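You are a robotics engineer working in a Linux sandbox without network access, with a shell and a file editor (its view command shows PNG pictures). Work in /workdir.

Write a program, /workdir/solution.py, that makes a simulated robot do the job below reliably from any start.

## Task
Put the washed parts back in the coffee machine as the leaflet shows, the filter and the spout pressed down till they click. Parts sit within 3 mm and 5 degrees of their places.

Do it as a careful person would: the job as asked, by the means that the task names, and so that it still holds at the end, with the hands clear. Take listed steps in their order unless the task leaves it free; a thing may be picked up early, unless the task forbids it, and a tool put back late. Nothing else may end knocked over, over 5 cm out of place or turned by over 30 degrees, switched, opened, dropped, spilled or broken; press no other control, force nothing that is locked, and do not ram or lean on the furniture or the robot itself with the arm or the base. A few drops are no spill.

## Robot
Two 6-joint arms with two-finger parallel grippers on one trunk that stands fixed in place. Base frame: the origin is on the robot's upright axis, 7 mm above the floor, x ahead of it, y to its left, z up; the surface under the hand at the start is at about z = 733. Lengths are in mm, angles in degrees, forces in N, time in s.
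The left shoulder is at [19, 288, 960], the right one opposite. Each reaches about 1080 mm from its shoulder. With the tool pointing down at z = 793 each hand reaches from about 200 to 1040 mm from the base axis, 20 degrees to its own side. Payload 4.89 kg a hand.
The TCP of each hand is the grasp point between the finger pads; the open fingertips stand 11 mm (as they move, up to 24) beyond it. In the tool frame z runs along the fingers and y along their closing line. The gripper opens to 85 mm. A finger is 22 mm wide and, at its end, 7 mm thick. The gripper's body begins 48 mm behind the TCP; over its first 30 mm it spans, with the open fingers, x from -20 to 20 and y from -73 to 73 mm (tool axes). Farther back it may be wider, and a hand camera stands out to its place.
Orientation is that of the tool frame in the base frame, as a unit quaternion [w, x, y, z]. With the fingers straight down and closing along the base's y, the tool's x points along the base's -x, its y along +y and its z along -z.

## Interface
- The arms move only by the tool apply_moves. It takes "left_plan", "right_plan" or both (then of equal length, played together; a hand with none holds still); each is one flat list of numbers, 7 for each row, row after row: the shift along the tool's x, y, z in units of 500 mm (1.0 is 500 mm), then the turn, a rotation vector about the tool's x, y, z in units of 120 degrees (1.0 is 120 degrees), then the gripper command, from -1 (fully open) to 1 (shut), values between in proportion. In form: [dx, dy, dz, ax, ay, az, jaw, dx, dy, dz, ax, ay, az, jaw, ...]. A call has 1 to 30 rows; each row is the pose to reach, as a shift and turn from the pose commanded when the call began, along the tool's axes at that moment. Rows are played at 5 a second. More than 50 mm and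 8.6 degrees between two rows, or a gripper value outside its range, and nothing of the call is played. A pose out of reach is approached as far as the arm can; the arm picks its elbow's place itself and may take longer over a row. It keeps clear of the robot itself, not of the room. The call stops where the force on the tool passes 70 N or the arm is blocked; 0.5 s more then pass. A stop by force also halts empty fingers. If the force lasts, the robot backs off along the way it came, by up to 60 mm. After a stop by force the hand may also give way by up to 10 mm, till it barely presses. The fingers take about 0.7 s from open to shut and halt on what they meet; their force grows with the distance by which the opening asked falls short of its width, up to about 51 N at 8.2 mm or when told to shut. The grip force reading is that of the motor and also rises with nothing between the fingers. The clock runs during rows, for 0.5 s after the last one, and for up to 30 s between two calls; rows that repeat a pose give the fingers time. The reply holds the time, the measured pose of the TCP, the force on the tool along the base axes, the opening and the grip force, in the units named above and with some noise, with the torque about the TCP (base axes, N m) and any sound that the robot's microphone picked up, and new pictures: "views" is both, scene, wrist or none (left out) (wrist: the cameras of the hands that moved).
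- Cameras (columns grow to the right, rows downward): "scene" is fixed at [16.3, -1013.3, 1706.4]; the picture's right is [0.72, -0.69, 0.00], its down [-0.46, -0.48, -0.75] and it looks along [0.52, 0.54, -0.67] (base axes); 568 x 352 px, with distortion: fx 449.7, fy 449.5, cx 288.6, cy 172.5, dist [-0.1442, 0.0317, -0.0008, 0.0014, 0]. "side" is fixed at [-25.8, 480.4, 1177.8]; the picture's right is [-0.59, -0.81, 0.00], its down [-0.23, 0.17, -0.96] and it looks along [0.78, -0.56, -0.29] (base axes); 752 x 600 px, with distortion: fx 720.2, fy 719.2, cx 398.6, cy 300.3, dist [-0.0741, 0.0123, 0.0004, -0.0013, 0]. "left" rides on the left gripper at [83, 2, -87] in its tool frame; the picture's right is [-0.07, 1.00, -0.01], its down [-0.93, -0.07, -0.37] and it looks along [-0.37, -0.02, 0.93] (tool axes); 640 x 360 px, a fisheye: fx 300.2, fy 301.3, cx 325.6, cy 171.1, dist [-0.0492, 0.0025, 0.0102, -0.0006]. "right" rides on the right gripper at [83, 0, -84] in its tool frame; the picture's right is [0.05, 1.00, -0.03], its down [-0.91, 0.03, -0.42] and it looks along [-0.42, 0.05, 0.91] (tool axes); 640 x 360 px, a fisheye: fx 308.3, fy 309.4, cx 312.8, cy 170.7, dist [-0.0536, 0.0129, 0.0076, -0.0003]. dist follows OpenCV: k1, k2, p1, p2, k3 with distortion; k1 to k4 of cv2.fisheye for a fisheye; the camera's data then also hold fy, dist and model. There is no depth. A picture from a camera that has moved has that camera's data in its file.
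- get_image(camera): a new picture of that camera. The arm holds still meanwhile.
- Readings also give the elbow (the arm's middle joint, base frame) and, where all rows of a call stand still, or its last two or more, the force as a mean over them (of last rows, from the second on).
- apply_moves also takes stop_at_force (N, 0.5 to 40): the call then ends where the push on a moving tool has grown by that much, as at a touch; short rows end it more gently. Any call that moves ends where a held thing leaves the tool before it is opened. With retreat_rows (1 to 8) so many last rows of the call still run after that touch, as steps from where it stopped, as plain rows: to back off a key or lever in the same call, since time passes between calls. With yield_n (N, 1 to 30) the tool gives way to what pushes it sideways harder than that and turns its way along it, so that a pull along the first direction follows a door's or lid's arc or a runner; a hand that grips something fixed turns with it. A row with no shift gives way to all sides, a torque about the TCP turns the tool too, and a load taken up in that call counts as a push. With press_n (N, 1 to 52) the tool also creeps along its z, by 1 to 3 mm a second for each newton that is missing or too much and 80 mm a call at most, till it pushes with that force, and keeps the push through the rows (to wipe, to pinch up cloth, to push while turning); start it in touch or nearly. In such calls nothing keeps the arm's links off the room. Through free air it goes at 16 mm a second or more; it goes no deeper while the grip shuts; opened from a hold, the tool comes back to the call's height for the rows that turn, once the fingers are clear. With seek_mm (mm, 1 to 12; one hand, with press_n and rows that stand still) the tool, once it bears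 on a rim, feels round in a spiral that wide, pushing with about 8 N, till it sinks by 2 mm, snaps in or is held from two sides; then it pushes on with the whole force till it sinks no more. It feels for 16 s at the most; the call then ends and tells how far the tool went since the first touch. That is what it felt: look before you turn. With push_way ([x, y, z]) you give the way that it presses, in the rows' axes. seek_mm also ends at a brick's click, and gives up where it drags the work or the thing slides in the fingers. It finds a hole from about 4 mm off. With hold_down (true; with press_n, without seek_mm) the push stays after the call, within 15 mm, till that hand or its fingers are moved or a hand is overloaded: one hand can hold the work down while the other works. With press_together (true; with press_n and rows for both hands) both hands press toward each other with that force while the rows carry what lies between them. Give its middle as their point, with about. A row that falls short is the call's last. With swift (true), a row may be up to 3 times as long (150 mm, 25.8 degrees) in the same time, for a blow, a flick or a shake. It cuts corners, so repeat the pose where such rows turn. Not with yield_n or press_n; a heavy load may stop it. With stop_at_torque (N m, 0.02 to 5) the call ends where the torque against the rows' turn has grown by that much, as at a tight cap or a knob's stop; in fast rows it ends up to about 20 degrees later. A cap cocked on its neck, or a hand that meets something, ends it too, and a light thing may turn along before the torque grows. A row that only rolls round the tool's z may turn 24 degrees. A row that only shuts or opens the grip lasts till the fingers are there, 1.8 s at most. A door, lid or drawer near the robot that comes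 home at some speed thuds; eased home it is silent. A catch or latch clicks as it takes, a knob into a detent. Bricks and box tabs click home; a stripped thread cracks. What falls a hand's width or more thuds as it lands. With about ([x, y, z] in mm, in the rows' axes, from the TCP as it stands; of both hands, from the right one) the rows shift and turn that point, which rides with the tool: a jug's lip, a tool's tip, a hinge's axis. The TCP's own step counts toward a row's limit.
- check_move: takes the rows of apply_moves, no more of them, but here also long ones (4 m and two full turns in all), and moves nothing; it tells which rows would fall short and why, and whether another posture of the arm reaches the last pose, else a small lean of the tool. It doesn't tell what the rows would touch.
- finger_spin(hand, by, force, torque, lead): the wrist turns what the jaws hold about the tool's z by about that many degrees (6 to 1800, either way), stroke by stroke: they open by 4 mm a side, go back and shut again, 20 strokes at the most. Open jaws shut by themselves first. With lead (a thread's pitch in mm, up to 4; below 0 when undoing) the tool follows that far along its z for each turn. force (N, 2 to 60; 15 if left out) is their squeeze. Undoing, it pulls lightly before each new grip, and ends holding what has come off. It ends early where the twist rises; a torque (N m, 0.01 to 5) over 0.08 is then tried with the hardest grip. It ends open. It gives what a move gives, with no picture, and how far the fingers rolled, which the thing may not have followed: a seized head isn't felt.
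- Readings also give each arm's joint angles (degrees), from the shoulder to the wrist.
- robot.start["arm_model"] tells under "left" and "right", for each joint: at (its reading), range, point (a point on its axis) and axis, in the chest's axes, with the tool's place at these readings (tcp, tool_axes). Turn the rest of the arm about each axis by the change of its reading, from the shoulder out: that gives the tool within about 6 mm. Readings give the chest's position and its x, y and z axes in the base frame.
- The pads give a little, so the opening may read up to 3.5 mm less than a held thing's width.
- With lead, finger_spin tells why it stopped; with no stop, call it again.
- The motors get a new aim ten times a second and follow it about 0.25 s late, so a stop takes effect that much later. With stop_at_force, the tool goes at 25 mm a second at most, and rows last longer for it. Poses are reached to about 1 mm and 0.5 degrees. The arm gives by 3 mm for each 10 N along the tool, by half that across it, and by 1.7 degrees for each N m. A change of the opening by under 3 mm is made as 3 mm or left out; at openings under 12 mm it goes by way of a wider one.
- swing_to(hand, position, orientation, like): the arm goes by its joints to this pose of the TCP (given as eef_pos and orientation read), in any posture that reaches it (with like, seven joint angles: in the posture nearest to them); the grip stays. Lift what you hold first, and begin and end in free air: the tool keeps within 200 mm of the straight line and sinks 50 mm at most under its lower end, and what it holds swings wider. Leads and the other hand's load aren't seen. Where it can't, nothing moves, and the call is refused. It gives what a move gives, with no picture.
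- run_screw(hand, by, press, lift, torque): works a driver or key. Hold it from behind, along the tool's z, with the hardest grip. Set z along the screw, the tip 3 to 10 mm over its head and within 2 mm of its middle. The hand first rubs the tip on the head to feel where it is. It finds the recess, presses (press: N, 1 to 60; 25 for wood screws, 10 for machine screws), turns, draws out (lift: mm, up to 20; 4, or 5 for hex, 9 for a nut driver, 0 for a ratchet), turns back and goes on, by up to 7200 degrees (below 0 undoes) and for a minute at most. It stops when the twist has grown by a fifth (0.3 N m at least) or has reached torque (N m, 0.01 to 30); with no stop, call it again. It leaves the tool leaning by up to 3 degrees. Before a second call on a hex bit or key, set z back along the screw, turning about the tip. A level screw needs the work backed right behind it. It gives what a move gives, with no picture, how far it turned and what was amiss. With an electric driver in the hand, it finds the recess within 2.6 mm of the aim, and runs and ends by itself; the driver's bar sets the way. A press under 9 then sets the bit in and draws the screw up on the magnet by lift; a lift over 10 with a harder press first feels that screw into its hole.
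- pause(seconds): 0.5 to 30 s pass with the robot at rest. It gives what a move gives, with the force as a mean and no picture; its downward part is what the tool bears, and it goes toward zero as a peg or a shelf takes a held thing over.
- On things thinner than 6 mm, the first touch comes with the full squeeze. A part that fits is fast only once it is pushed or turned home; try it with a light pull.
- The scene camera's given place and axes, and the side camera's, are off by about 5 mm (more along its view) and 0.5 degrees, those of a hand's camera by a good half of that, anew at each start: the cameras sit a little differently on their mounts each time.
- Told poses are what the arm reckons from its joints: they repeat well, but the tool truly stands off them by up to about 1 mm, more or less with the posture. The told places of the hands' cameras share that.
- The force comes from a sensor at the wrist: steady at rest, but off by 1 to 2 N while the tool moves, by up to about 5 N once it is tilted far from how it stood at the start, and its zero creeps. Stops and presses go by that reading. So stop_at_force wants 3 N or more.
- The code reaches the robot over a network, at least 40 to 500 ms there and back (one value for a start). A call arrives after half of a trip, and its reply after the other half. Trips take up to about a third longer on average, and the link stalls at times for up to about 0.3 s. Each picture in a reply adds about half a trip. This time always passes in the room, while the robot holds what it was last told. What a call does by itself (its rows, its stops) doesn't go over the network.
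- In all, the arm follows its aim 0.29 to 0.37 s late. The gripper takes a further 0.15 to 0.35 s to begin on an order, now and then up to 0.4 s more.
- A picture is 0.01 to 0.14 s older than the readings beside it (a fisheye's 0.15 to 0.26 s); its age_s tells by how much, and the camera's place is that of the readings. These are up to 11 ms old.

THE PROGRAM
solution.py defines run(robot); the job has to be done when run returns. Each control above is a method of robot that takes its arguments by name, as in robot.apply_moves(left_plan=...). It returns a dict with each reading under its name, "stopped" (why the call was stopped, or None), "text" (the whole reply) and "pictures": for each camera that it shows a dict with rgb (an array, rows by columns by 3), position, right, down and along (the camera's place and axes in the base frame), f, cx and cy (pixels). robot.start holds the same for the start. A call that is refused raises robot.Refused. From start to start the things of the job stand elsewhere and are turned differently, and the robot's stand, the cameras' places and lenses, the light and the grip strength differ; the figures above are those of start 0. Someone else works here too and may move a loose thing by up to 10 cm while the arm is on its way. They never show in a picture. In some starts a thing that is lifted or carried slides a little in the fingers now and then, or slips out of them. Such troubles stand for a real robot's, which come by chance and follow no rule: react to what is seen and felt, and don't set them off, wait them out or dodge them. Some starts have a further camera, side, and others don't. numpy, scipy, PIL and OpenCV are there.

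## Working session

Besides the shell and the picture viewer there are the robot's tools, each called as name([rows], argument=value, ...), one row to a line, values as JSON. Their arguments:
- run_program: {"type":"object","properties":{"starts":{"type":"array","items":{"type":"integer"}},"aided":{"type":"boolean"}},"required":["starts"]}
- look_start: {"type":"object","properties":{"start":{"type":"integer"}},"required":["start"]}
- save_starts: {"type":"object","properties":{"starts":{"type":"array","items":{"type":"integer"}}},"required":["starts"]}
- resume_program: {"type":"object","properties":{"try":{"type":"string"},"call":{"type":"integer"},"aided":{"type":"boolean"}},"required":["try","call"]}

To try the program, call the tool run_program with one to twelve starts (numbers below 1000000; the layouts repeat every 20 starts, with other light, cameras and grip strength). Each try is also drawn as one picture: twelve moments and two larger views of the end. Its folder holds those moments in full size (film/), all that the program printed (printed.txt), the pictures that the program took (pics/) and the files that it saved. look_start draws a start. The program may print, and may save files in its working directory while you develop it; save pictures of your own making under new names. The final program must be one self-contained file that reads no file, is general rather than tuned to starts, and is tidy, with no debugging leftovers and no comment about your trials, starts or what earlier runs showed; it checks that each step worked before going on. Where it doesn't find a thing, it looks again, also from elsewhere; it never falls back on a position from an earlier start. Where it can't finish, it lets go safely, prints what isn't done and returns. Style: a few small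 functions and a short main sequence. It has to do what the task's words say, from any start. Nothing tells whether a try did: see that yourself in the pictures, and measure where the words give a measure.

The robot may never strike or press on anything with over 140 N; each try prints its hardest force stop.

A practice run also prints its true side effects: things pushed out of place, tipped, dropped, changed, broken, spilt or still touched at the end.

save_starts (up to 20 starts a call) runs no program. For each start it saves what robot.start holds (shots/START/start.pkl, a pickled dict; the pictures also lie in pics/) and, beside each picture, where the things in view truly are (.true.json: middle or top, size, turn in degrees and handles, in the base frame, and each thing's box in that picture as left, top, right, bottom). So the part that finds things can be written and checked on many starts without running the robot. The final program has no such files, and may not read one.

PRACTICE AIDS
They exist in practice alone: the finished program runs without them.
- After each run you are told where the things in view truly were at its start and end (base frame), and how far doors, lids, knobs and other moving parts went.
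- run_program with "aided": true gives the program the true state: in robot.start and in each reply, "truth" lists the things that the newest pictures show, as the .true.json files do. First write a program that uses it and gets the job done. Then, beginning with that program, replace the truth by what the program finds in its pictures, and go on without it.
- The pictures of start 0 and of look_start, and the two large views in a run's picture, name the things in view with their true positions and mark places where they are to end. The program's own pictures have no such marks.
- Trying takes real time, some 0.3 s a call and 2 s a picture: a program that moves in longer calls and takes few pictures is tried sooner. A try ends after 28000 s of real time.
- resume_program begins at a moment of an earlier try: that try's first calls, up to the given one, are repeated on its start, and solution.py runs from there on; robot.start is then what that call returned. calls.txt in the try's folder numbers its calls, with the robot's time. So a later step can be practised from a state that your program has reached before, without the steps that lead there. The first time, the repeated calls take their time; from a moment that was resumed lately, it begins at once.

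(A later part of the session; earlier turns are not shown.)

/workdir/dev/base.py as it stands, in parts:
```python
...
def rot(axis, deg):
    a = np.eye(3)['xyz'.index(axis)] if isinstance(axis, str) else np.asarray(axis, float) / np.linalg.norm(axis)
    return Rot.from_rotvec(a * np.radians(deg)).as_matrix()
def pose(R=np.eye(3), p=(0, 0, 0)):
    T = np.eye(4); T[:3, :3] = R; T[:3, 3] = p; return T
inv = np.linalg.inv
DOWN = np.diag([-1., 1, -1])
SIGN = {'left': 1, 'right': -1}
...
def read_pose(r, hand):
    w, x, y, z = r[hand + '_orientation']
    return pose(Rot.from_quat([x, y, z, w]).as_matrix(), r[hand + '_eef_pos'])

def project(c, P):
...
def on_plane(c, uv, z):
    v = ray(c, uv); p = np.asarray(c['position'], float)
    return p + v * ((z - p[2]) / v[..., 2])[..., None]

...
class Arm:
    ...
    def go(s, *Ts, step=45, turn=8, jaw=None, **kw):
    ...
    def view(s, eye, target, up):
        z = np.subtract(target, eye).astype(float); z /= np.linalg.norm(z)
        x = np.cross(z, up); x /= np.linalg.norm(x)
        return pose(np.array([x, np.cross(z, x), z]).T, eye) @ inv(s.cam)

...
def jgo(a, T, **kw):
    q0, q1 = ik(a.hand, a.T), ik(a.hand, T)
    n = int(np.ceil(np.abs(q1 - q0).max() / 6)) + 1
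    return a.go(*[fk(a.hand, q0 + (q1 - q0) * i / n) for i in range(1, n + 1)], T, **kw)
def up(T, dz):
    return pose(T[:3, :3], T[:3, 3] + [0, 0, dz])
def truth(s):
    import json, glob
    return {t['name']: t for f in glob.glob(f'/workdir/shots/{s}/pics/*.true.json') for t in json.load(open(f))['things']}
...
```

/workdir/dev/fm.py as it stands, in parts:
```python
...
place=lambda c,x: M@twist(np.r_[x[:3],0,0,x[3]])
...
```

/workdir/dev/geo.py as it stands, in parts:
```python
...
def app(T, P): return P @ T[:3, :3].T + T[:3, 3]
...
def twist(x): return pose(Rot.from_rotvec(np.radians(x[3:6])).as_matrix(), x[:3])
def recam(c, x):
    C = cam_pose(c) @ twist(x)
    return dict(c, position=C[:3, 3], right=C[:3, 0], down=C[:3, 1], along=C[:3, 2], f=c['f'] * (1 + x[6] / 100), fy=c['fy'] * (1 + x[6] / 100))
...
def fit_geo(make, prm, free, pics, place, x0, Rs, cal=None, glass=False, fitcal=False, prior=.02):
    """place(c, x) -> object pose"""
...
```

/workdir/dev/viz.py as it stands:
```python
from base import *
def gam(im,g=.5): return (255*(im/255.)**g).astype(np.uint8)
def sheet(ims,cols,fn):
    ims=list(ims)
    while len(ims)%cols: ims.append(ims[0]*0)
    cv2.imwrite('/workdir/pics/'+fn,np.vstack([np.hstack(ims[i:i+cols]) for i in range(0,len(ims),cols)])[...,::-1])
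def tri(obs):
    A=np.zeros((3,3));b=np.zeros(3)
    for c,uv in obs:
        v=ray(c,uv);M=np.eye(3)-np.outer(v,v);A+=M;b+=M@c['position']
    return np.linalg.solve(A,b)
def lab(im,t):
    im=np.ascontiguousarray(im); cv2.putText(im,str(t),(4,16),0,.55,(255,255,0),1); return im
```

View /workdir/pics/a.png

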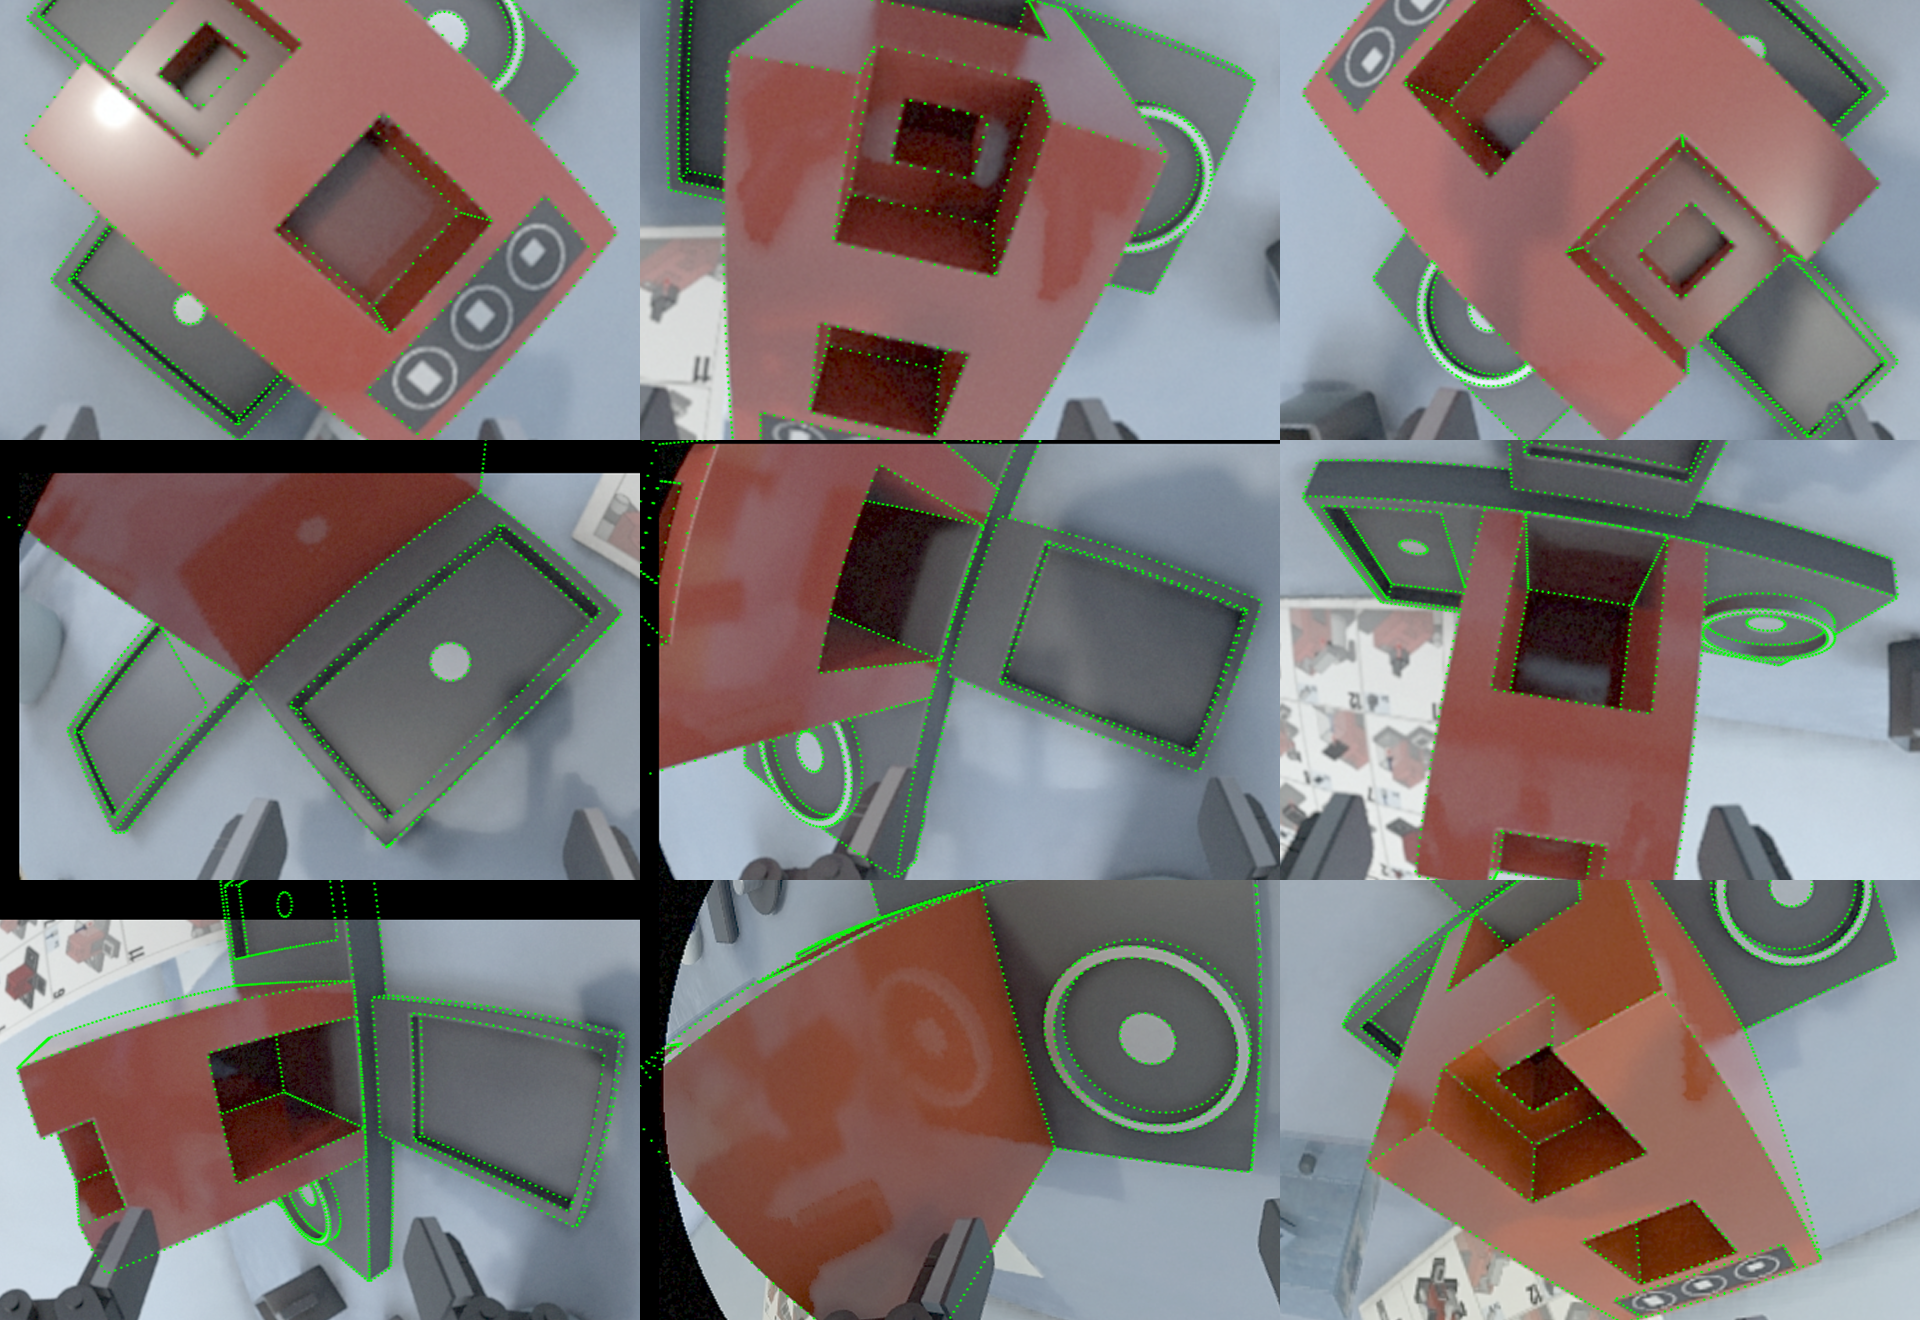

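```bash
cd /workdir/dev && cat >> fm.py <<'E'
p.update(sz=124,py1=131)
pp=[]
for it in range(2):
  pp=[]
  for i,c in enumerate(pics):
    T0=place(0,x); xx,_,_=fit_geo(make,p,[],[c],lambda c,y:T0@twist(y),np.zeros(6),[3,2,2],cal,prior=.5)
    pp.append(dict(c,T=T0@twist(xx)))
    if it: print(i,xx.round(2))
  _,p,_=fit_geo(make,p,list(p),pp,lambda c,y:c['T'],np.zeros(0),[4,3,2,2],cal)
  print({k:round(float(v),1) for k,v in p.items()})
E
python3 fm.py | grep -v median | tail -21
cat > e3.py <<'E'
def tip(w): return 11 + np.sqrt(57.5 ** 2 - (37 - (85.4 - w) / 2) ** 2) - 44
def run(robot):
    th = truth(0)
    A = {h: Arm(robot, h) for h in SIGN}
    home = {h: pose(DOWN, [520, 330 * SIGN[h], 1050]) for h in SIGN}
    for h in SIGN: jgo(A[h], home[h])
    pics = []
    def shot(r, hand, name, held):
        o = 'left' if hand == 'right' else 'right'
        pics.append(dict(r['pictures'][hand], hand=hand, tool=read_pose(r, hand), width=r[hand + '_grip_width'], other=read_pose(r, o), owidth=r[o + '_grip_width'], name=name, held=held, G=G))
    # name, hand, closing dir in obj frame, width, tip height, tilt
    for name, hand, cd, w, zt, tilt in [('frother whisk', 'right', 90, 12, 45, 0), ('frother lid', 'right', -31, 20, 14, 0), ('tank lid', 'right', 0, 58, 3, 0), ('water filter', 'right', None, 34, 6, 0), ('cup grid', 'right', 0, 58, 3, 0), ('water tank', 'right', 0, 58, 100, 0),
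                              ('milk frother jug', 'left', 90, 70, 55, 0), ('coffee spout', 'left', 0, 36, 20, 0), ('drip tray', 'left', 0, 58, 4, 0), ('capsule holder', 'left', 0, 38, 12, 0), ('capsule bin', 'left', 0, 55, 42, 25)]):
        t = th[name]; a = A[hand]; oh = 'left' if hand == 'right' else 'right'; b = A[oh]; s = SIGN[hand]
        O = pose(rot('z', t['yaw']), [*t['centre'][:2], 733])
        if cd is None:
            c = robot.start['pictures']['right']; d = on_plane(c, (188, 88), 750) - on_plane(c, (145, 121), 750)
            cd = np.degrees(np.arctan2(d[1], d[0])) + 90 - t['yaw']; print('filter stem dir', cd - 90 + t['yaw'])
        yaw = (t['yaw'] + cd - 90 + 90) % 180 - 90
        R = rot('z', yaw) @ rot('y', -tilt) @ DOWN
        T = pose(R, O[:3, 3] + [0, 0, zt] - R[:, 2] * tip(w)); G = inv(T) @ O
        hi = up(T, 170); hi[0, 3] -= 3 * tilt
        jgo(a, hi, jaw=-1); shot(a.go(up(T, 70), up(T, 70), up(T, 70), views='wrist', jaw=1 - 2 * min(85, w + 26) / 85), hand, name, False)
        a.go(T, step=15); r = a.go(T, T, T, T, jaw=1); print(name, 'width', r[hand + '_grip_width'], r[hand + '_grip_force'], r[hand + '_contact_force'])
        a.go(up(T, 60), hi, step=25)
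        C = np.array([560, 0, 1000.])
        ctr = (G @ [0, 0, t['size'][2] / 2 * (name != 'water filter'), 1])[:3]
        d = 150 + (name == 'water tank') * 40
        first = True
        for lean, roll in ((0, 0), (0, -80 * s), (35, 0), (50, -50 * s)):
            Rr = rot('x', s * lean) @ rot('z', -roll) @ rot('y', -tilt) @ DOWN
            S = pose(Rr, C - Rr @ ctr)
            r = jgo(a, S)
            if first:
                r = a.go(S, S, views='wrist'); shot(r, hand, name, hand); print('  weight', r[hand + '_contact_force'])
                V = b.view(C + [-20, s * d, -10], C + [0, 0, 20], [0, 0, -1]); jgo(b, V); first = False
            r = b.go(V, V, views='wrist'); shot(r, oh, name, hand)
            e = [np.linalg.norm((read_pose(r, h) - X)[:3, 3]).round(1) for h, X in ((hand, S), (oh, V))]
            if max(e) > 2: print('  short', e, r['text'][-200:])
        jgo(b, home[oh]); jgo(a, hi); a.go(up(T, 60), up(T, 1), step=20); a.go(a.T, a.T, jaw=1 - 2 * min(85, w + 26) / 85); a.go(up(T, 70), hi); jgo(a, home[hand])
        pickle.dump(pics, open('pics.pkl', 'wb'))
E
cat base.py e3.py > ../solution.py
```

```text
       -0.16696593, -0.00453429])}
{'xl': -145.6, 'xr': 130.6, 'dp': 134.6, 'hb': 20.2, 'bw': 44.9, 'H': 160.8, 'fw': 36.0, 'fy': -113.3, 'fh': 9.8, 'tw': 30.6, 'ty0': -108.5, 'ty1': -24.1, 'tz': 3.6, 'kx0': 64.9, 'kx1': 123.8, 'ky0': 8.0, 'ky1': 127.6, 'kz': 9.1, 'bayw': 28.4, 'bayd': 80.0, 'bayz': 91.9, 'nw': 18.7, 'nd': 39.9, 'nz': 139.4, 'sw': 10.3, 'sy0': 11.5, 'sy1': 28.3, 'sz': 118.2, 'hw': 19.5, 'hy0': 65.5, 'hy1': 104.4, 'hz': 132.1, 'rx': -103.0, 'ry': 68.2, 'ro': 39.6, 'ri': 35.5, 'rz': 28.7, 'dr': 11.1, 'vr': 8.1, 'vx': 94.1, 'vy': 67.9, 'pw': 35.0, 'py0': 110.4, 'py1': 130.2}
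0 [ 0.2   0.23 -0.23  0.05  0.04  0.04]
1 [-0.26 -0.13  0.    0.07  0.02  0.03]
2 [-0.39  0.62 -0.32  0.14  0.03  0.  ]
3 [-0.2   0.08 -0.05  0.05  0.05  0.05]
4 [-0.1   0.04 -0.19  0.01 -0.02 -0.04]
5 [ 0.09 -0.16  0.08 -0.06 -0.   -0.02]
6 [-0.09  0.02 -0.31  0.04 -0.01 -0.04]
7 [ 0.13  0.2   0.19  0.3  -0.15 -0.02]
8 [ 0.03 -0.15  0.04  0.01  0.02 -0.02]
9 [ 0.17  0.15 -0.1   0.11  0.01  0.08]
10 [-0.    0.07 -0.03 -0.03  0.03  0.02]
11 [ 0.    0.12 -0.02  0.08  0.04  0.03]
12 [ 0.4   0.06  0.17 -0.01 -0.01  0.06]
13 [ 0.19  0.02  0.03  0.03 -0.09  0.01]
14 [ 0.35  0.24 -0.07  0.05 -0.11  0.03]
15 [-0.08 -0.08  0.01  0.03 -0.03 -0.02]
16 [-0.1  -0.12  0.8   0.07 -0.07 -0.03]
17 [ 0.06  0.06 -0.09  0.04 -0.04 -0.04]
{'xl': -145.6, 'xr': 130.6, 'dp': 134.6, 'hb': 20.2, 'bw': 44.8, 'H': 160.8, 'fw': 36.0, 'fy': -113.3, 'fh': 9.8, 'tw': 30.7, 'ty0': -108.6, 'ty1': -24.1, 'tz': 3.6, 'kx0': 64.9, 'kx1': 123.8, 'ky0': 8.1, 'ky1': 127.6, 'kz': 9.1, 'bayw': 28.4, 'bayd': 79.9, 'bayz': 91.9, 'nw': 18.7, 'nd': 39.9, 'nz': 139.4, 'sw': 10.3, 'sy0': 11.5, 'sy1': 28.2, 'sz': 118.2, 'hw': 19.5, 'hy0': 65.5, 'hy1': 104.4, 'hz': 132.1, 'rx': -103.0, 'ry': 68.2, 'ro': 39.6, 'ri': 35.5, 'rz': 28.6, 'dr': 11.1, 'vr': 8.1, 'vx': 94.1, 'vy': 68.0, 'pw': 35.0, 'py0': 110.4, 'py1': 130.2}
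```

run_program(starts=[0], aided=true)

```text
start 0: the program crashed; ended at 0 s after 0 calls; force stops 0; side effects: none; picture: runs/006_start0/film.png
truly, at the start (base frame, mm): capsule bin middle [942.0, 127.0, 767.0], turned -46.0 degrees; drip tray middle [763.0, 252.0, 744.0], turned -70.0 degrees; cup grid middle [817.0, -532.0, 741.0], turned 84.0 degrees; water tank middle [828.0, -393.0, 796.0], turned -56.0 degrees; tank lid middle [657.0, -397.0, 741.0], turned 66.0 degrees; milk frother jug middle [684.0, 35.0, 773.0], turned -7.0 degrees; frother whisk middle [612.0, -113.0, 766.0], turned -9.0 degrees; frother lid middle [704.0, -281.0, 748.0], turned 121.0 degrees; capsule holder middle [824.0, 107.0, 759.0], turned 56.0 degrees; water filter middle [631.0, -544.0, 750.0], turned 121.0 degrees; coffee spout middle [727.0, 128.0, 754.0], turned 82.0 degrees
truly, at the end (base frame, mm): capsule bin middle [942.0, 127.0, 767.0], turned -46.0 degrees; drip tray middle [763.0, 252.0, 744.0], turned -70.0 degrees; cup grid middle [817.0, -532.0, 741.0], turned 84.0 degrees; water tank middle [828.0, -393.0, 796.0], turned -56.0 degrees; tank lid middle [657.0, -397.0, 741.0], turned 66.0 degrees; milk frother jug middle [684.0, 35.0, 773.0], turned -7.0 degrees; frother whisk middle [612.0, -113.0, 766.0], turned -9.0 degrees; frother lid middle [704.0, -281.0, 748.0], turned 121.0 degrees; capsule holder middle [824.0, 107.0, 759.0], turned 56.0 degrees; water filter middle [631.0, -544.0, 750.0], turned 121.0 degrees; coffee spout middle [727.0, 128.0, 754.0], turned 82.0 degrees
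Traceback (most recent call last):
  File "solution.py", line 146
    ('milk frother jug', 'left', 90, 70, 55, 0), ('coffee spout', 'left', 0, 36, 20, 0), ('drip tray', 'left', 0, 58, 4, 0), ('capsule holder', 'left', 0, 38, 12, 0), ('capsule bin', 'left', 0, 55, 42, 25)]):
                                                                                                                                                                                                              ^
SyntaxError: unmatched ')'
```

```bash
cd /workdir/dev && sed -i "s/55, 42, 25)\]):/55, 42, 25)]:/; s/^        if cd is None:/        if 'jug' in name: O = O @ pose(p=[16.5, 0, 0])\n        if cd is None:/" e3.py && cat base.py e3.py > ../solution.py && cat > stub.py <<'E'
import pickle,runpy,os
class R:
    class Refused(Exception): pass
    start=pickle.load(open('/workdir/shots/0/start.pkl','rb'))
    def apply_moves(s,**k): return s.start
    get_image=pause=apply_moves
os.chdir('/tmp'); runpy.run_path('/workdir/solution.py')['run'](R())
E
python3 stub.py | grep -v -A3 short | tail -5;  python3 -c "
from base import *
c=pickle.load(open('/workdir/shots/0/start.pkl','rb'))['pictures']['left']
print(on_plane(c,(266,248),813))"
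```

```text
frother whisk width 85.3 0.0 [0.0, 0.0, 0.0]
  weight [0.0, 0.0, 0.0]
[701.98349022  33.9070041  813.        ]Traceback (most recent call last):
  File "/workdir/dev/stub.py", line 7, in <module>
    os.chdir('/tmp'); runpy.run_path('/workdir/solution.py')['run'](R())
                      ~~~~~~~~~~~~~~~~~~~~~~~~~~~~~~~~~~~~~~~~~~~~~^^^^^
  File "/workdir/solution.py", line 170, in run
    V = b.view(C + [-20, s * d, -10], C + [0, 0, 20], [0, 0, -1]); jgo(b, V); first = False
                                                                   ~~~^^^^^^
  File "/workdir/solution.py", line 118, in jgo
    n = int(np.ceil(np.abs(q1 - q0).max() / 6)) + 1
                           ~~~^~~~
TypeError: unsupported operand type(s) for -: 'NoneType' and 'float'
```

```bash
cd /workdir/dev && sed -i "s/C + \[-20, s \* d, -10\]/C + [-20, -s * d, -10]/; s/rot('x', s \* lean)/rot('x', -s * lean)/; s/d = 150 + /d = 185 + /; s/== 'water tank') \* 40/== 'water tank') * 20/" e3.py && cat base.py e3.py > ../solution.py && python3 stub.py | grep -c width
```

```text
11
```

run_program(starts=[0], aided=true)

```text
start 0: the program ran to its end; ended at 571 s after 233 calls; force stops 1, the hardest at 70 N; side effects: none; picture: runs/007_start0/film.png
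truly, at the start (base frame, mm): capsule bin middle [942.0, 127.0, 767.0], turned -46.0 degrees; drip tray middle [763.0, 252.0, 744.0], turned -70.0 degrees; cup grid middle [817.0, -532.0, 741.0], turned 84.0 degrees; water tank middle [828.0, -393.0, 796.0], turned -56.0 degrees; tank lid middle [657.0, -397.0, 741.0], turned 66.0 degrees; milk frother jug middle [684.0, 35.0, 773.0], turned -7.0 degrees; frother whisk middle [612.0, -113.0, 766.0], turned -9.0 degrees; frother lid middle [704.0, -281.0, 748.0], turned 121.0 degrees; capsule holder middle [824.0, 107.0, 759.0], turned 56.0 degrees; water filter middle [631.0, -544.0, 750.0], turned 121.0 degrees; coffee spout middle [727.0, 128.0, 754.0], turned 82.0 degrees
truly, at the end (base frame, mm): capsule bin middle [942.0, 127.0, 767.0], turned -46.0 degrees; drip tray middle [762.0, 252.0, 744.0], turned -70.0 degrees; cup grid middle [607.0, -59.0, 741.0], turned -90.0 degrees; water tank middle [830.0, -392.0, 796.0], turned -56.0 degrees; tank lid middle [612.0, -327.0, 741.0], turned 99.0 degrees; milk frother jug middle [717.0, 32.0, 773.0], turned -9.0 degrees; frother whisk middle [612.0, -113.0, 766.0], turned -9.0 degrees; frother lid middle [704.0, -281.0, 748.0], turned 122.0 degrees; capsule holder middle [824.0, 107.0, 759.0], turned 56.0 degrees; water filter middle [634.0, -543.0, 750.0], turned 32.0 degrees; coffee spout middle [727.0, 128.0, 754.0], turned 82.0 degrees; orange tin lid middle [811.0, 391.0, 740.0], turned -146.0 degrees; blue tin lid middle [775.0, 528.0, 740.0], turned -94.0 degrees
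frother whisk width 12.0 50.6 [0.5, 0.5, 0.8]
  weight [0.4, 0.4, 0.4]
frother lid width 21.6 50.8 [0.7, 1.2, 1.0]
  weight [1.0, 0.8, 0.1]
tank lid width 0.0 33.5 [0.2, 0.4, 4.6]
  weight [0.6, 0.7, 0.0]
filter stem dir 121.55814124185943
water filter width 33.6 51.1 [0.5, 0.9, 1.6]
  weight [0.8, 0.9, 0.0]
cup grid width 58.0 51.3 [-0.4, 2.3, 4.5]
STOP stopped in row 18 (right hand): the held thing left the tool; the commanded pose is now the measured one
  weight [0.3, 0.6, 0.4]
water tank width 58.0 50.3 [-0.9, 1.0, 0.6]
  weight [-0.6, 1.4, -1.9]
milk frother jug width 70.0 50.2 [0.5, 0.9, 0.8]
STOP stopped in row 5 (left hand): the held thing left the tool; the commanded pose is now the measured one
  weight [0.2, 0.7, 0.2]
STOP stopped in row 9 (left hand): the force on the tool passed its limit at 70 N (the readings are from after the stop); the commanded pose is now the measured one
coffee spout width 36.0 51.1 [0.4, 1.2, 0.3]
  weight [0.7, 1.0, -0.4]
drip tray width 58.0 50.5 [-0.1, 1.0, 2.7]
  weight [1.1, 1.0, -0.5]
capsule holder width 37.9 51.1 [0.2, 1.1, 0.6]
  weight [1.2, 0.7, -0.4]
  short [np.float64(0.4), np.float64(2.2)] right joints allow a turn about the tool's z of: [240.0, -100.0]
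chest position: [0.0, -0.1, 960.1]
chest axes: [[1.0, 0.0, 0.0], [0.0, 1.0, 0.0], [0.0, 0.0, 1.0]]
stops so far: 1, the hardest at 70 N
  short [np.float64(0.6), np.float64(2.2)] right joints allow a turn about the tool's z of: [240.0, -100.0]
chest position: [0.0, -0.1, 960.1]
chest axes: [[1.0, 0.0, 0.0], [0.0, 1.0, 0.0], [0.0, 0.0, 1.0]]
stops so far: 1, the hardest at 70 N
  short [np.float64(0.9), np.float64(2.2)] right joints allow a turn about the tool's z of: [240.0, -100.0]
chest position: [0.0, -0.1, 960.1]
chest axes: [[1.0, 0.0, 0.0], [0.0, 1.0, 0.0], [0.0, 0.0, 1.0]]
stops so far: 1, the hardest at 70 N
  short [np.float64(0.6), np.float64(2.2)] right joints allow a turn about the tool's z of: [240.0, -100.0]
chest position: [0.0, -0.1, 960.1]
chest axes: [[1.0, 0.0, 0.0], [0.0, 1.0, 0.0], [0.0, 0.0, 1.0]]
stops so far: 1, the hardest at 70 N
capsule bin width 55.2 49.4 [0.6, 0.6, 1.3]
  weight [2.1, 0.2, -0.8]
  short [np.float64(2.4), np.float64(1.1)] right joints allow a turn about the tool's z of: [240.0, -100.0]
chest position: [0.0, -0.1, 960.1]
chest axes: [[1.0, 0.0, 0.0], [0.0, 1.0, 0.0], [0.0, 0.0, 1.0]]
stops so far: 1, the hardest at 70 N
```

```bash
cd /workdir/dev && cat > v3.py <<'E'
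from geo import *
pics=pickle.load(open('../runs/007_start0/pics.pkl','rb')); th=truth(0); cal=pickle.load(open('cal0.pkl','rb'))
ims=[]
for i,c in enumerate(pics):
    c=recam(c,cal[c['hand']]); t=th[c['name']]
    if not c['held']: P=np.array(t['centre'])
    else: P=app((c['tool'] if c['held']==c['hand'] else c['other'])@c['G'],np.array([0,0,t['centre'][2]-733]))
    m=project(c,P); k=300/(1.25*max(np.linalg.norm(t['size']),90)/np.linalg.norm(P-c['position'])*305); k=max(k,.7)
    ims.append(lab(cv2.warpAffine(gam(c['rgb']),np.c_[-np.eye(2)*k,150+m*k],(300,300),flags=cv2.INTER_CUBIC),i))
sheet(ims[:36],6,'a.png'); sheet(ims[36:],6,'b.png')
E
python3 v3.py
```

```text
(no output)
```

View /workdir/pics/a.png

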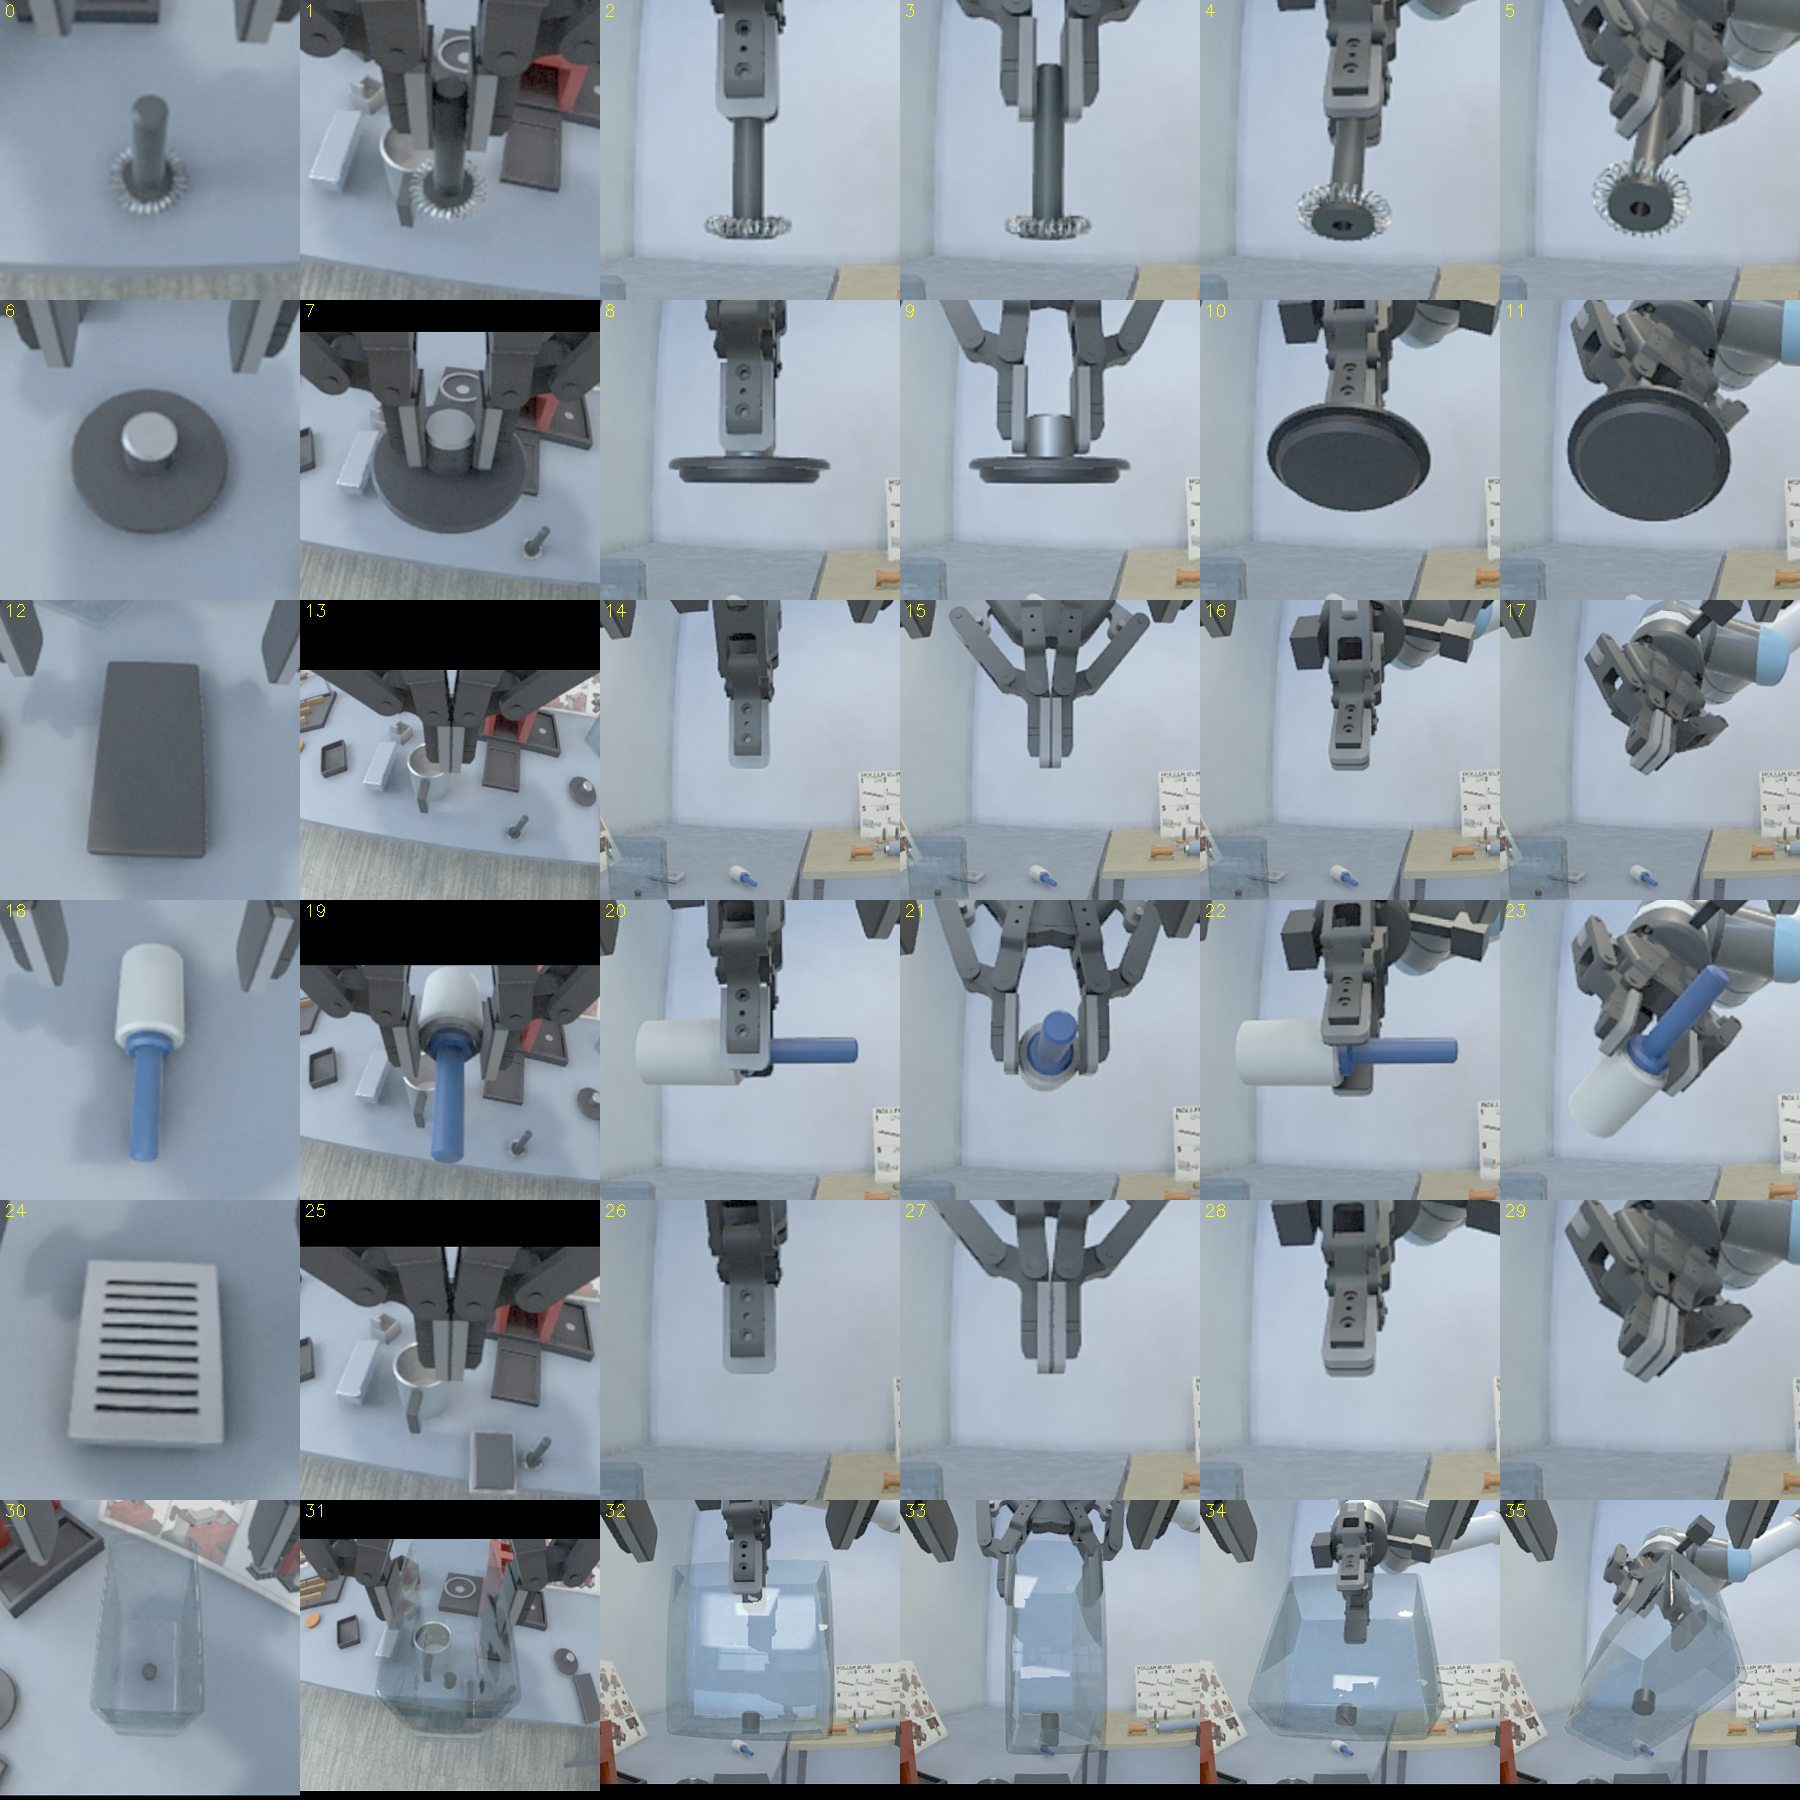

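View /workdir/pics/b.png

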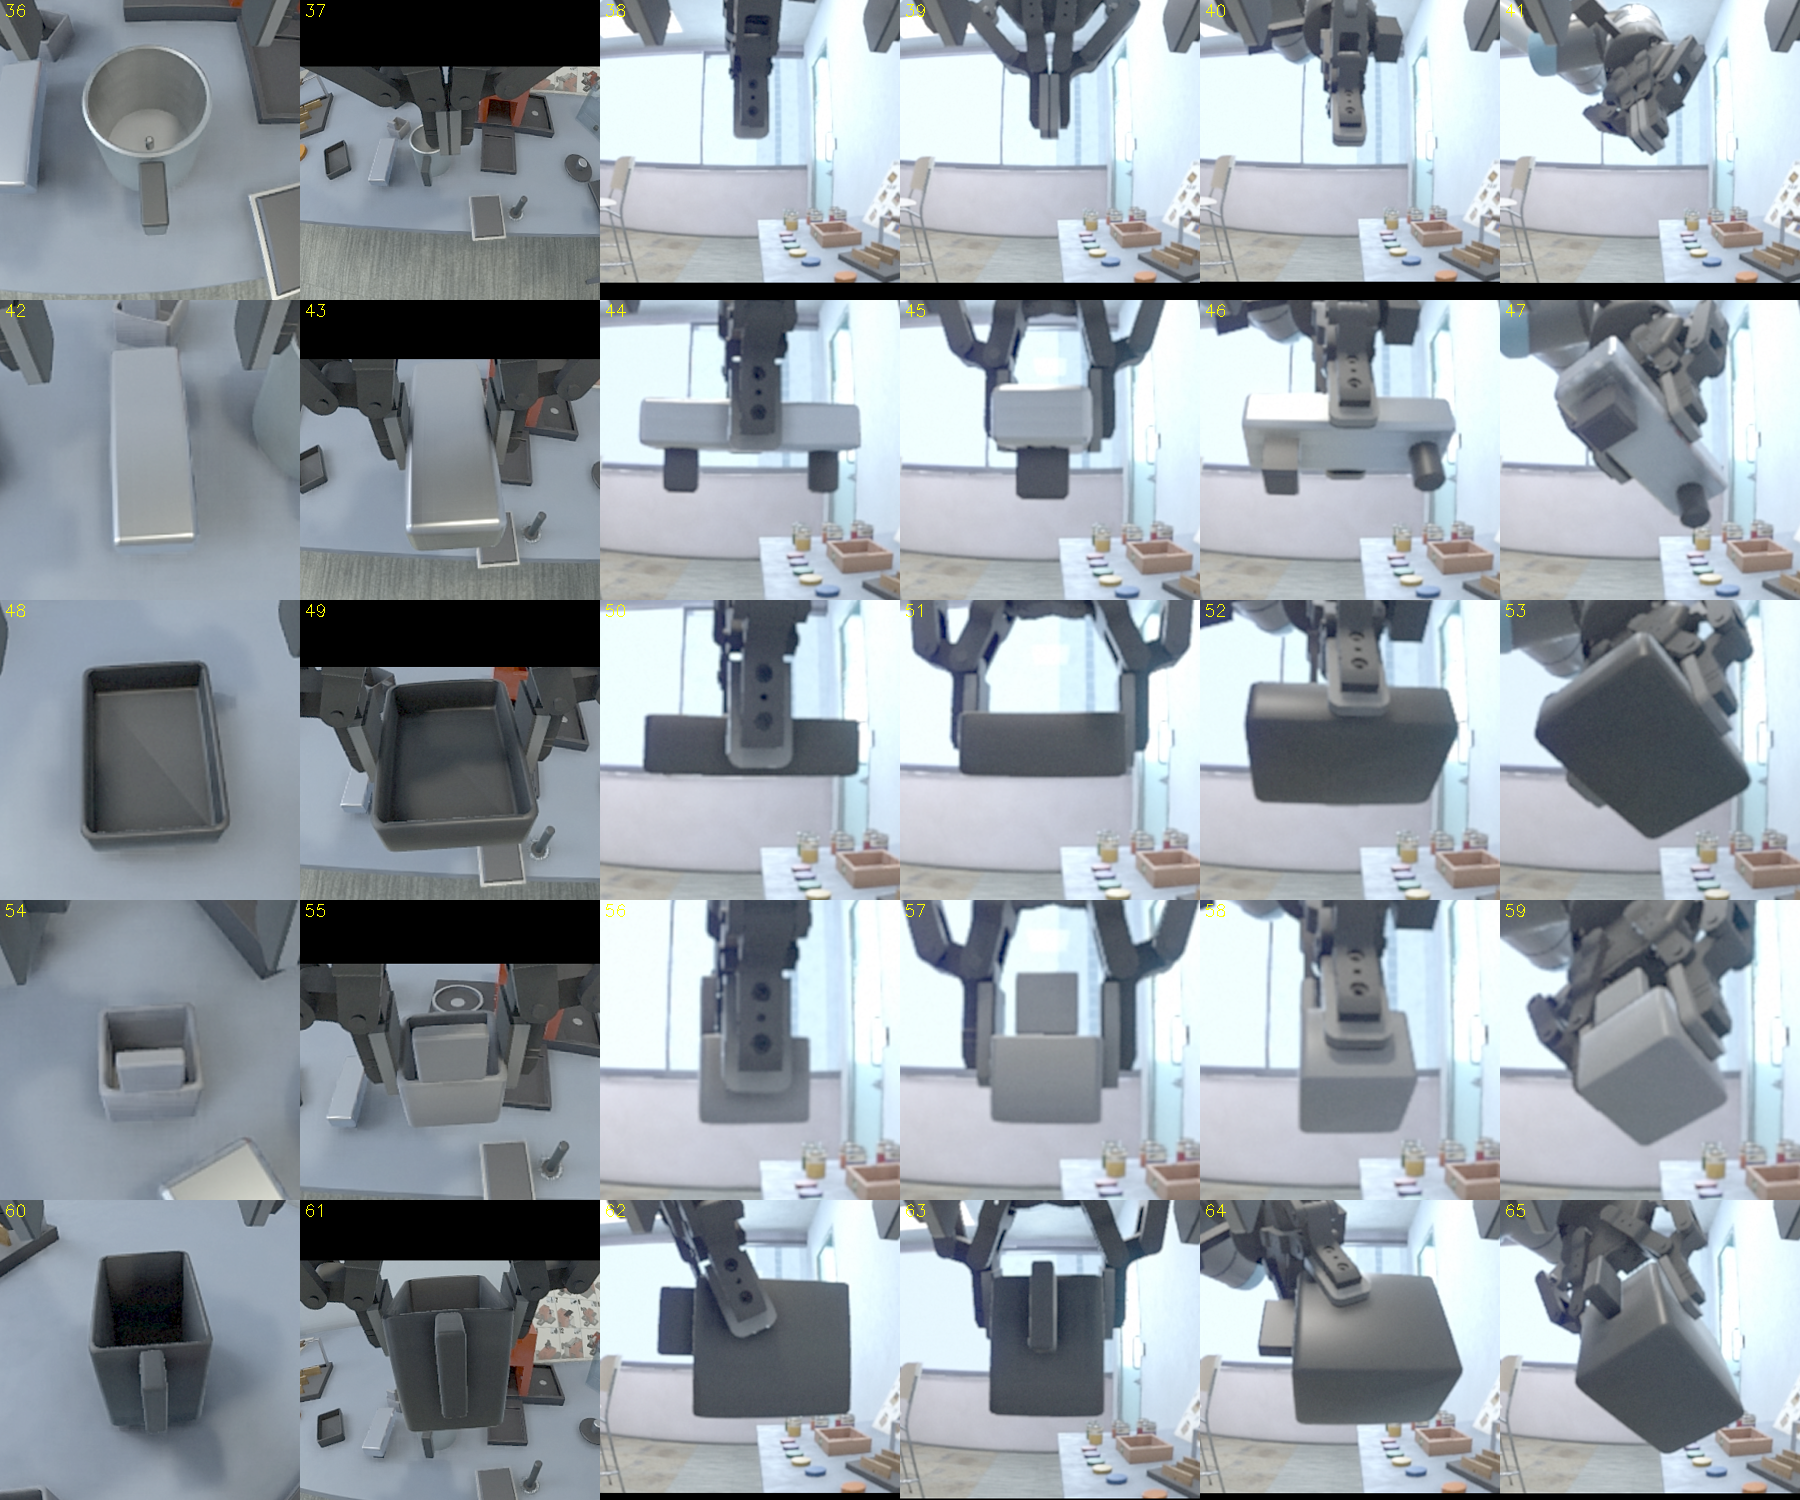

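```bash
cd /workdir/dev
python3 - <<'E'
s=open('e3.py').read()
a=s.index("    for name, hand, cd"); b=s.index("        t = th[name]")
s=s[:a]+"""    G=np.eye(4)
    for R in (rot('z', 0) @ DOWN, rot('z', 90) @ DOWN):
        S = pose(R, [560, -60, 950]); jgo(A['right'], S)
        V = A['left'].view([540, 240, 1060], [540, -60, 1090], [0, 0, -1]); jgo(A['left'], V); shot(A['left'].go(V, V, views='wrist'), 'left', 'hand', 'right')
    for h in SIGN: jgo(A[h], home[h])
    for name, hand, cd, w, zt, tilt in [('cup grid', 'right', 0, 58, 4, 0), ('water filter', 'right', None, 34, 6, 0), ('milk frother jug', 'left', 90, 70, 55, 0), ('tank lid', 'left', 0, 58, 4, 0)]:
"""+s[b:]
s=s.replace('truth(0)','truth(1)').replace('733','742')
a=s.index("            c = robot.start"); b=s.index("        yaw =")
s=s[:a]+"            cd = 90\n"+s[b:]
s=s.replace("(50, -50 * s))","(50, -50 * s) if 'filter' not in name else (0, 75 * s))").replace(", r['text'][-200:]","")
open('e4.py','w').write(s)
E
cat base.py e4.py > ../solution.py && python3 stub.py | grep -c width
```

```text
4
```

run_program(starts=[1], aided=true)

```text
start 1: the program ran to its end; ended at 255 s after 94 calls; force stops 0; side effects: none; picture: runs/008_start1/film.png
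truly, at the start (base frame, mm): capsule bin middle [1039.0, 143.0, 776.0], turned 162.0 degrees; drip tray middle [894.0, -509.0, 753.0], turned -162.0 degrees; cup grid middle [654.0, -225.0, 750.0], turned -5.0 degrees; water tank middle [740.0, -496.0, 805.0], turned -72.0 degrees; tank lid middle [873.0, 323.0, 750.0], turned 47.0 degrees; milk frother jug middle [692.0, 12.0, 782.0], turned -155.0 degrees; frother whisk middle [677.0, -76.0, 775.0], turned -169.0 degrees; frother lid middle [627.0, -439.0, 757.0], turned -50.0 degrees; capsule holder middle [758.0, 74.0, 768.0], turned 106.0 degrees; water filter middle [800.0, -330.0, 759.0], turned -49.0 degrees; coffee spout middle [910.0, 108.0, 763.0], turned 178.0 degrees; orange tin lid middle [821.0, 480.0, 749.0], turned -57.0 degrees; blue tin lid middle [765.0, 548.0, 749.0], turned -107.0 degrees; short divider middle [937.0, 458.0, 766.0], turned -83.0 degrees; yellow tin lid middle [790.0, 642.0, 749.0], turned -44.0 degrees
truly, at the end (base frame, mm): capsule bin middle [1039.0, 143.0, 776.0], turned 162.0 degrees; drip tray middle [894.0, -509.0, 753.0], turned -162.0 degrees; cup grid middle [654.0, -225.0, 750.0], turned -5.0 degrees; water tank middle [740.0, -496.0, 805.0], turned -72.0 degrees; tank lid middle [873.0, 324.0, 750.0], turned 47.0 degrees; milk frother jug middle [691.0, 12.0, 782.0], turned -156.0 degrees; frother whisk middle [677.0, -76.0, 775.0], turned -169.0 degrees; frother lid middle [627.0, -439.0, 757.0], turned -50.0 degrees; capsule holder middle [758.0, 74.0, 768.0], turned 106.0 degrees; water filter middle [802.0, -328.0, 759.0], turned 42.0 degrees; coffee spout middle [910.0, 108.0, 763.0], turned 178.0 degrees; blue tin lid middle [765.0, 548.0, 749.0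], turned -107.0 degrees; orange tin lid middle [821.0, 480.0, 749.0], turned -57.0 degrees
cup grid width 58.1 42.1 [-0.1, 0.5, 0.8]
  weight [1.5, -0.3, -0.6]
water filter width 33.6 42.0 [0.4, 0.3, 0.3]
  weight [0.4, 0.5, 0.0]
milk frother jug width 70.0 42.5 [-0.4, 0.5, -0.7]
  weight [0.6, -0.2, -2.0]
tank lid width 58.1 42.6 [0.3, 0.8, 0.1]
  weight [0.0, 0.4, -0.1]
```

```bash
cd /workdir/dev && cat > v4.py <<'E'
from geo import *
pics=pickle.load(open('../runs/008_start1/pics.pkl','rb')); th=truth(1)
ims=[];hs=[]
for i,c in enumerate(pics):
    if c['name']=='hand':
        X,Z=np.meshgrid(np.arange(-225,225,.5),np.arange(-330,40,.5))
        P=np.stack([X,0*X,Z] if i==0 else [0*X,X,Z],-1); uv=project(c,app(c['other'],P)).astype(np.float32)
        im=cv2.remap(gam(c['rgb']),uv[...,0],uv[...,1],cv2.INTER_CUBIC)
        for x in range(-200,201,50):
            for z in range(-300,1,50):
                p=((x+225)*2,(z+330)*2); cv2.circle(im,p,2,(255,0,0),-1)
                if x==-200 or z==0: cv2.putText(im,f'{x},{z}',p,0,.4,(255,0,0))
        hs.append(im); continue
    t=th[c['name']]
    if not c['held']: P=np.array(t['centre'])
    else: P=app((c['tool'] if c['held']==c['hand'] else c['other'])@c['G'],np.array([0,0,t['centre'][2]-742]))
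    m=project(c,P); k=300/(1.1*max(np.linalg.norm(t['size']),90)/np.linalg.norm(P-c['position'])*305); k=max(k,.7)
    ims.append(lab(cv2.warpAffine(gam(c['rgb']),np.c_[-np.eye(2)*k,150+m*k],(300,300),flags=cv2.INTER_CUBIC),i))
cv2.imwrite('../pics/a.png',np.vstack([np.hstack(hs)]+[np.hstack(ims[i:i+6]) for i in range(0,24,6)])[...,::-1])
E
python3 v4.py
```

```text
(no output)
```

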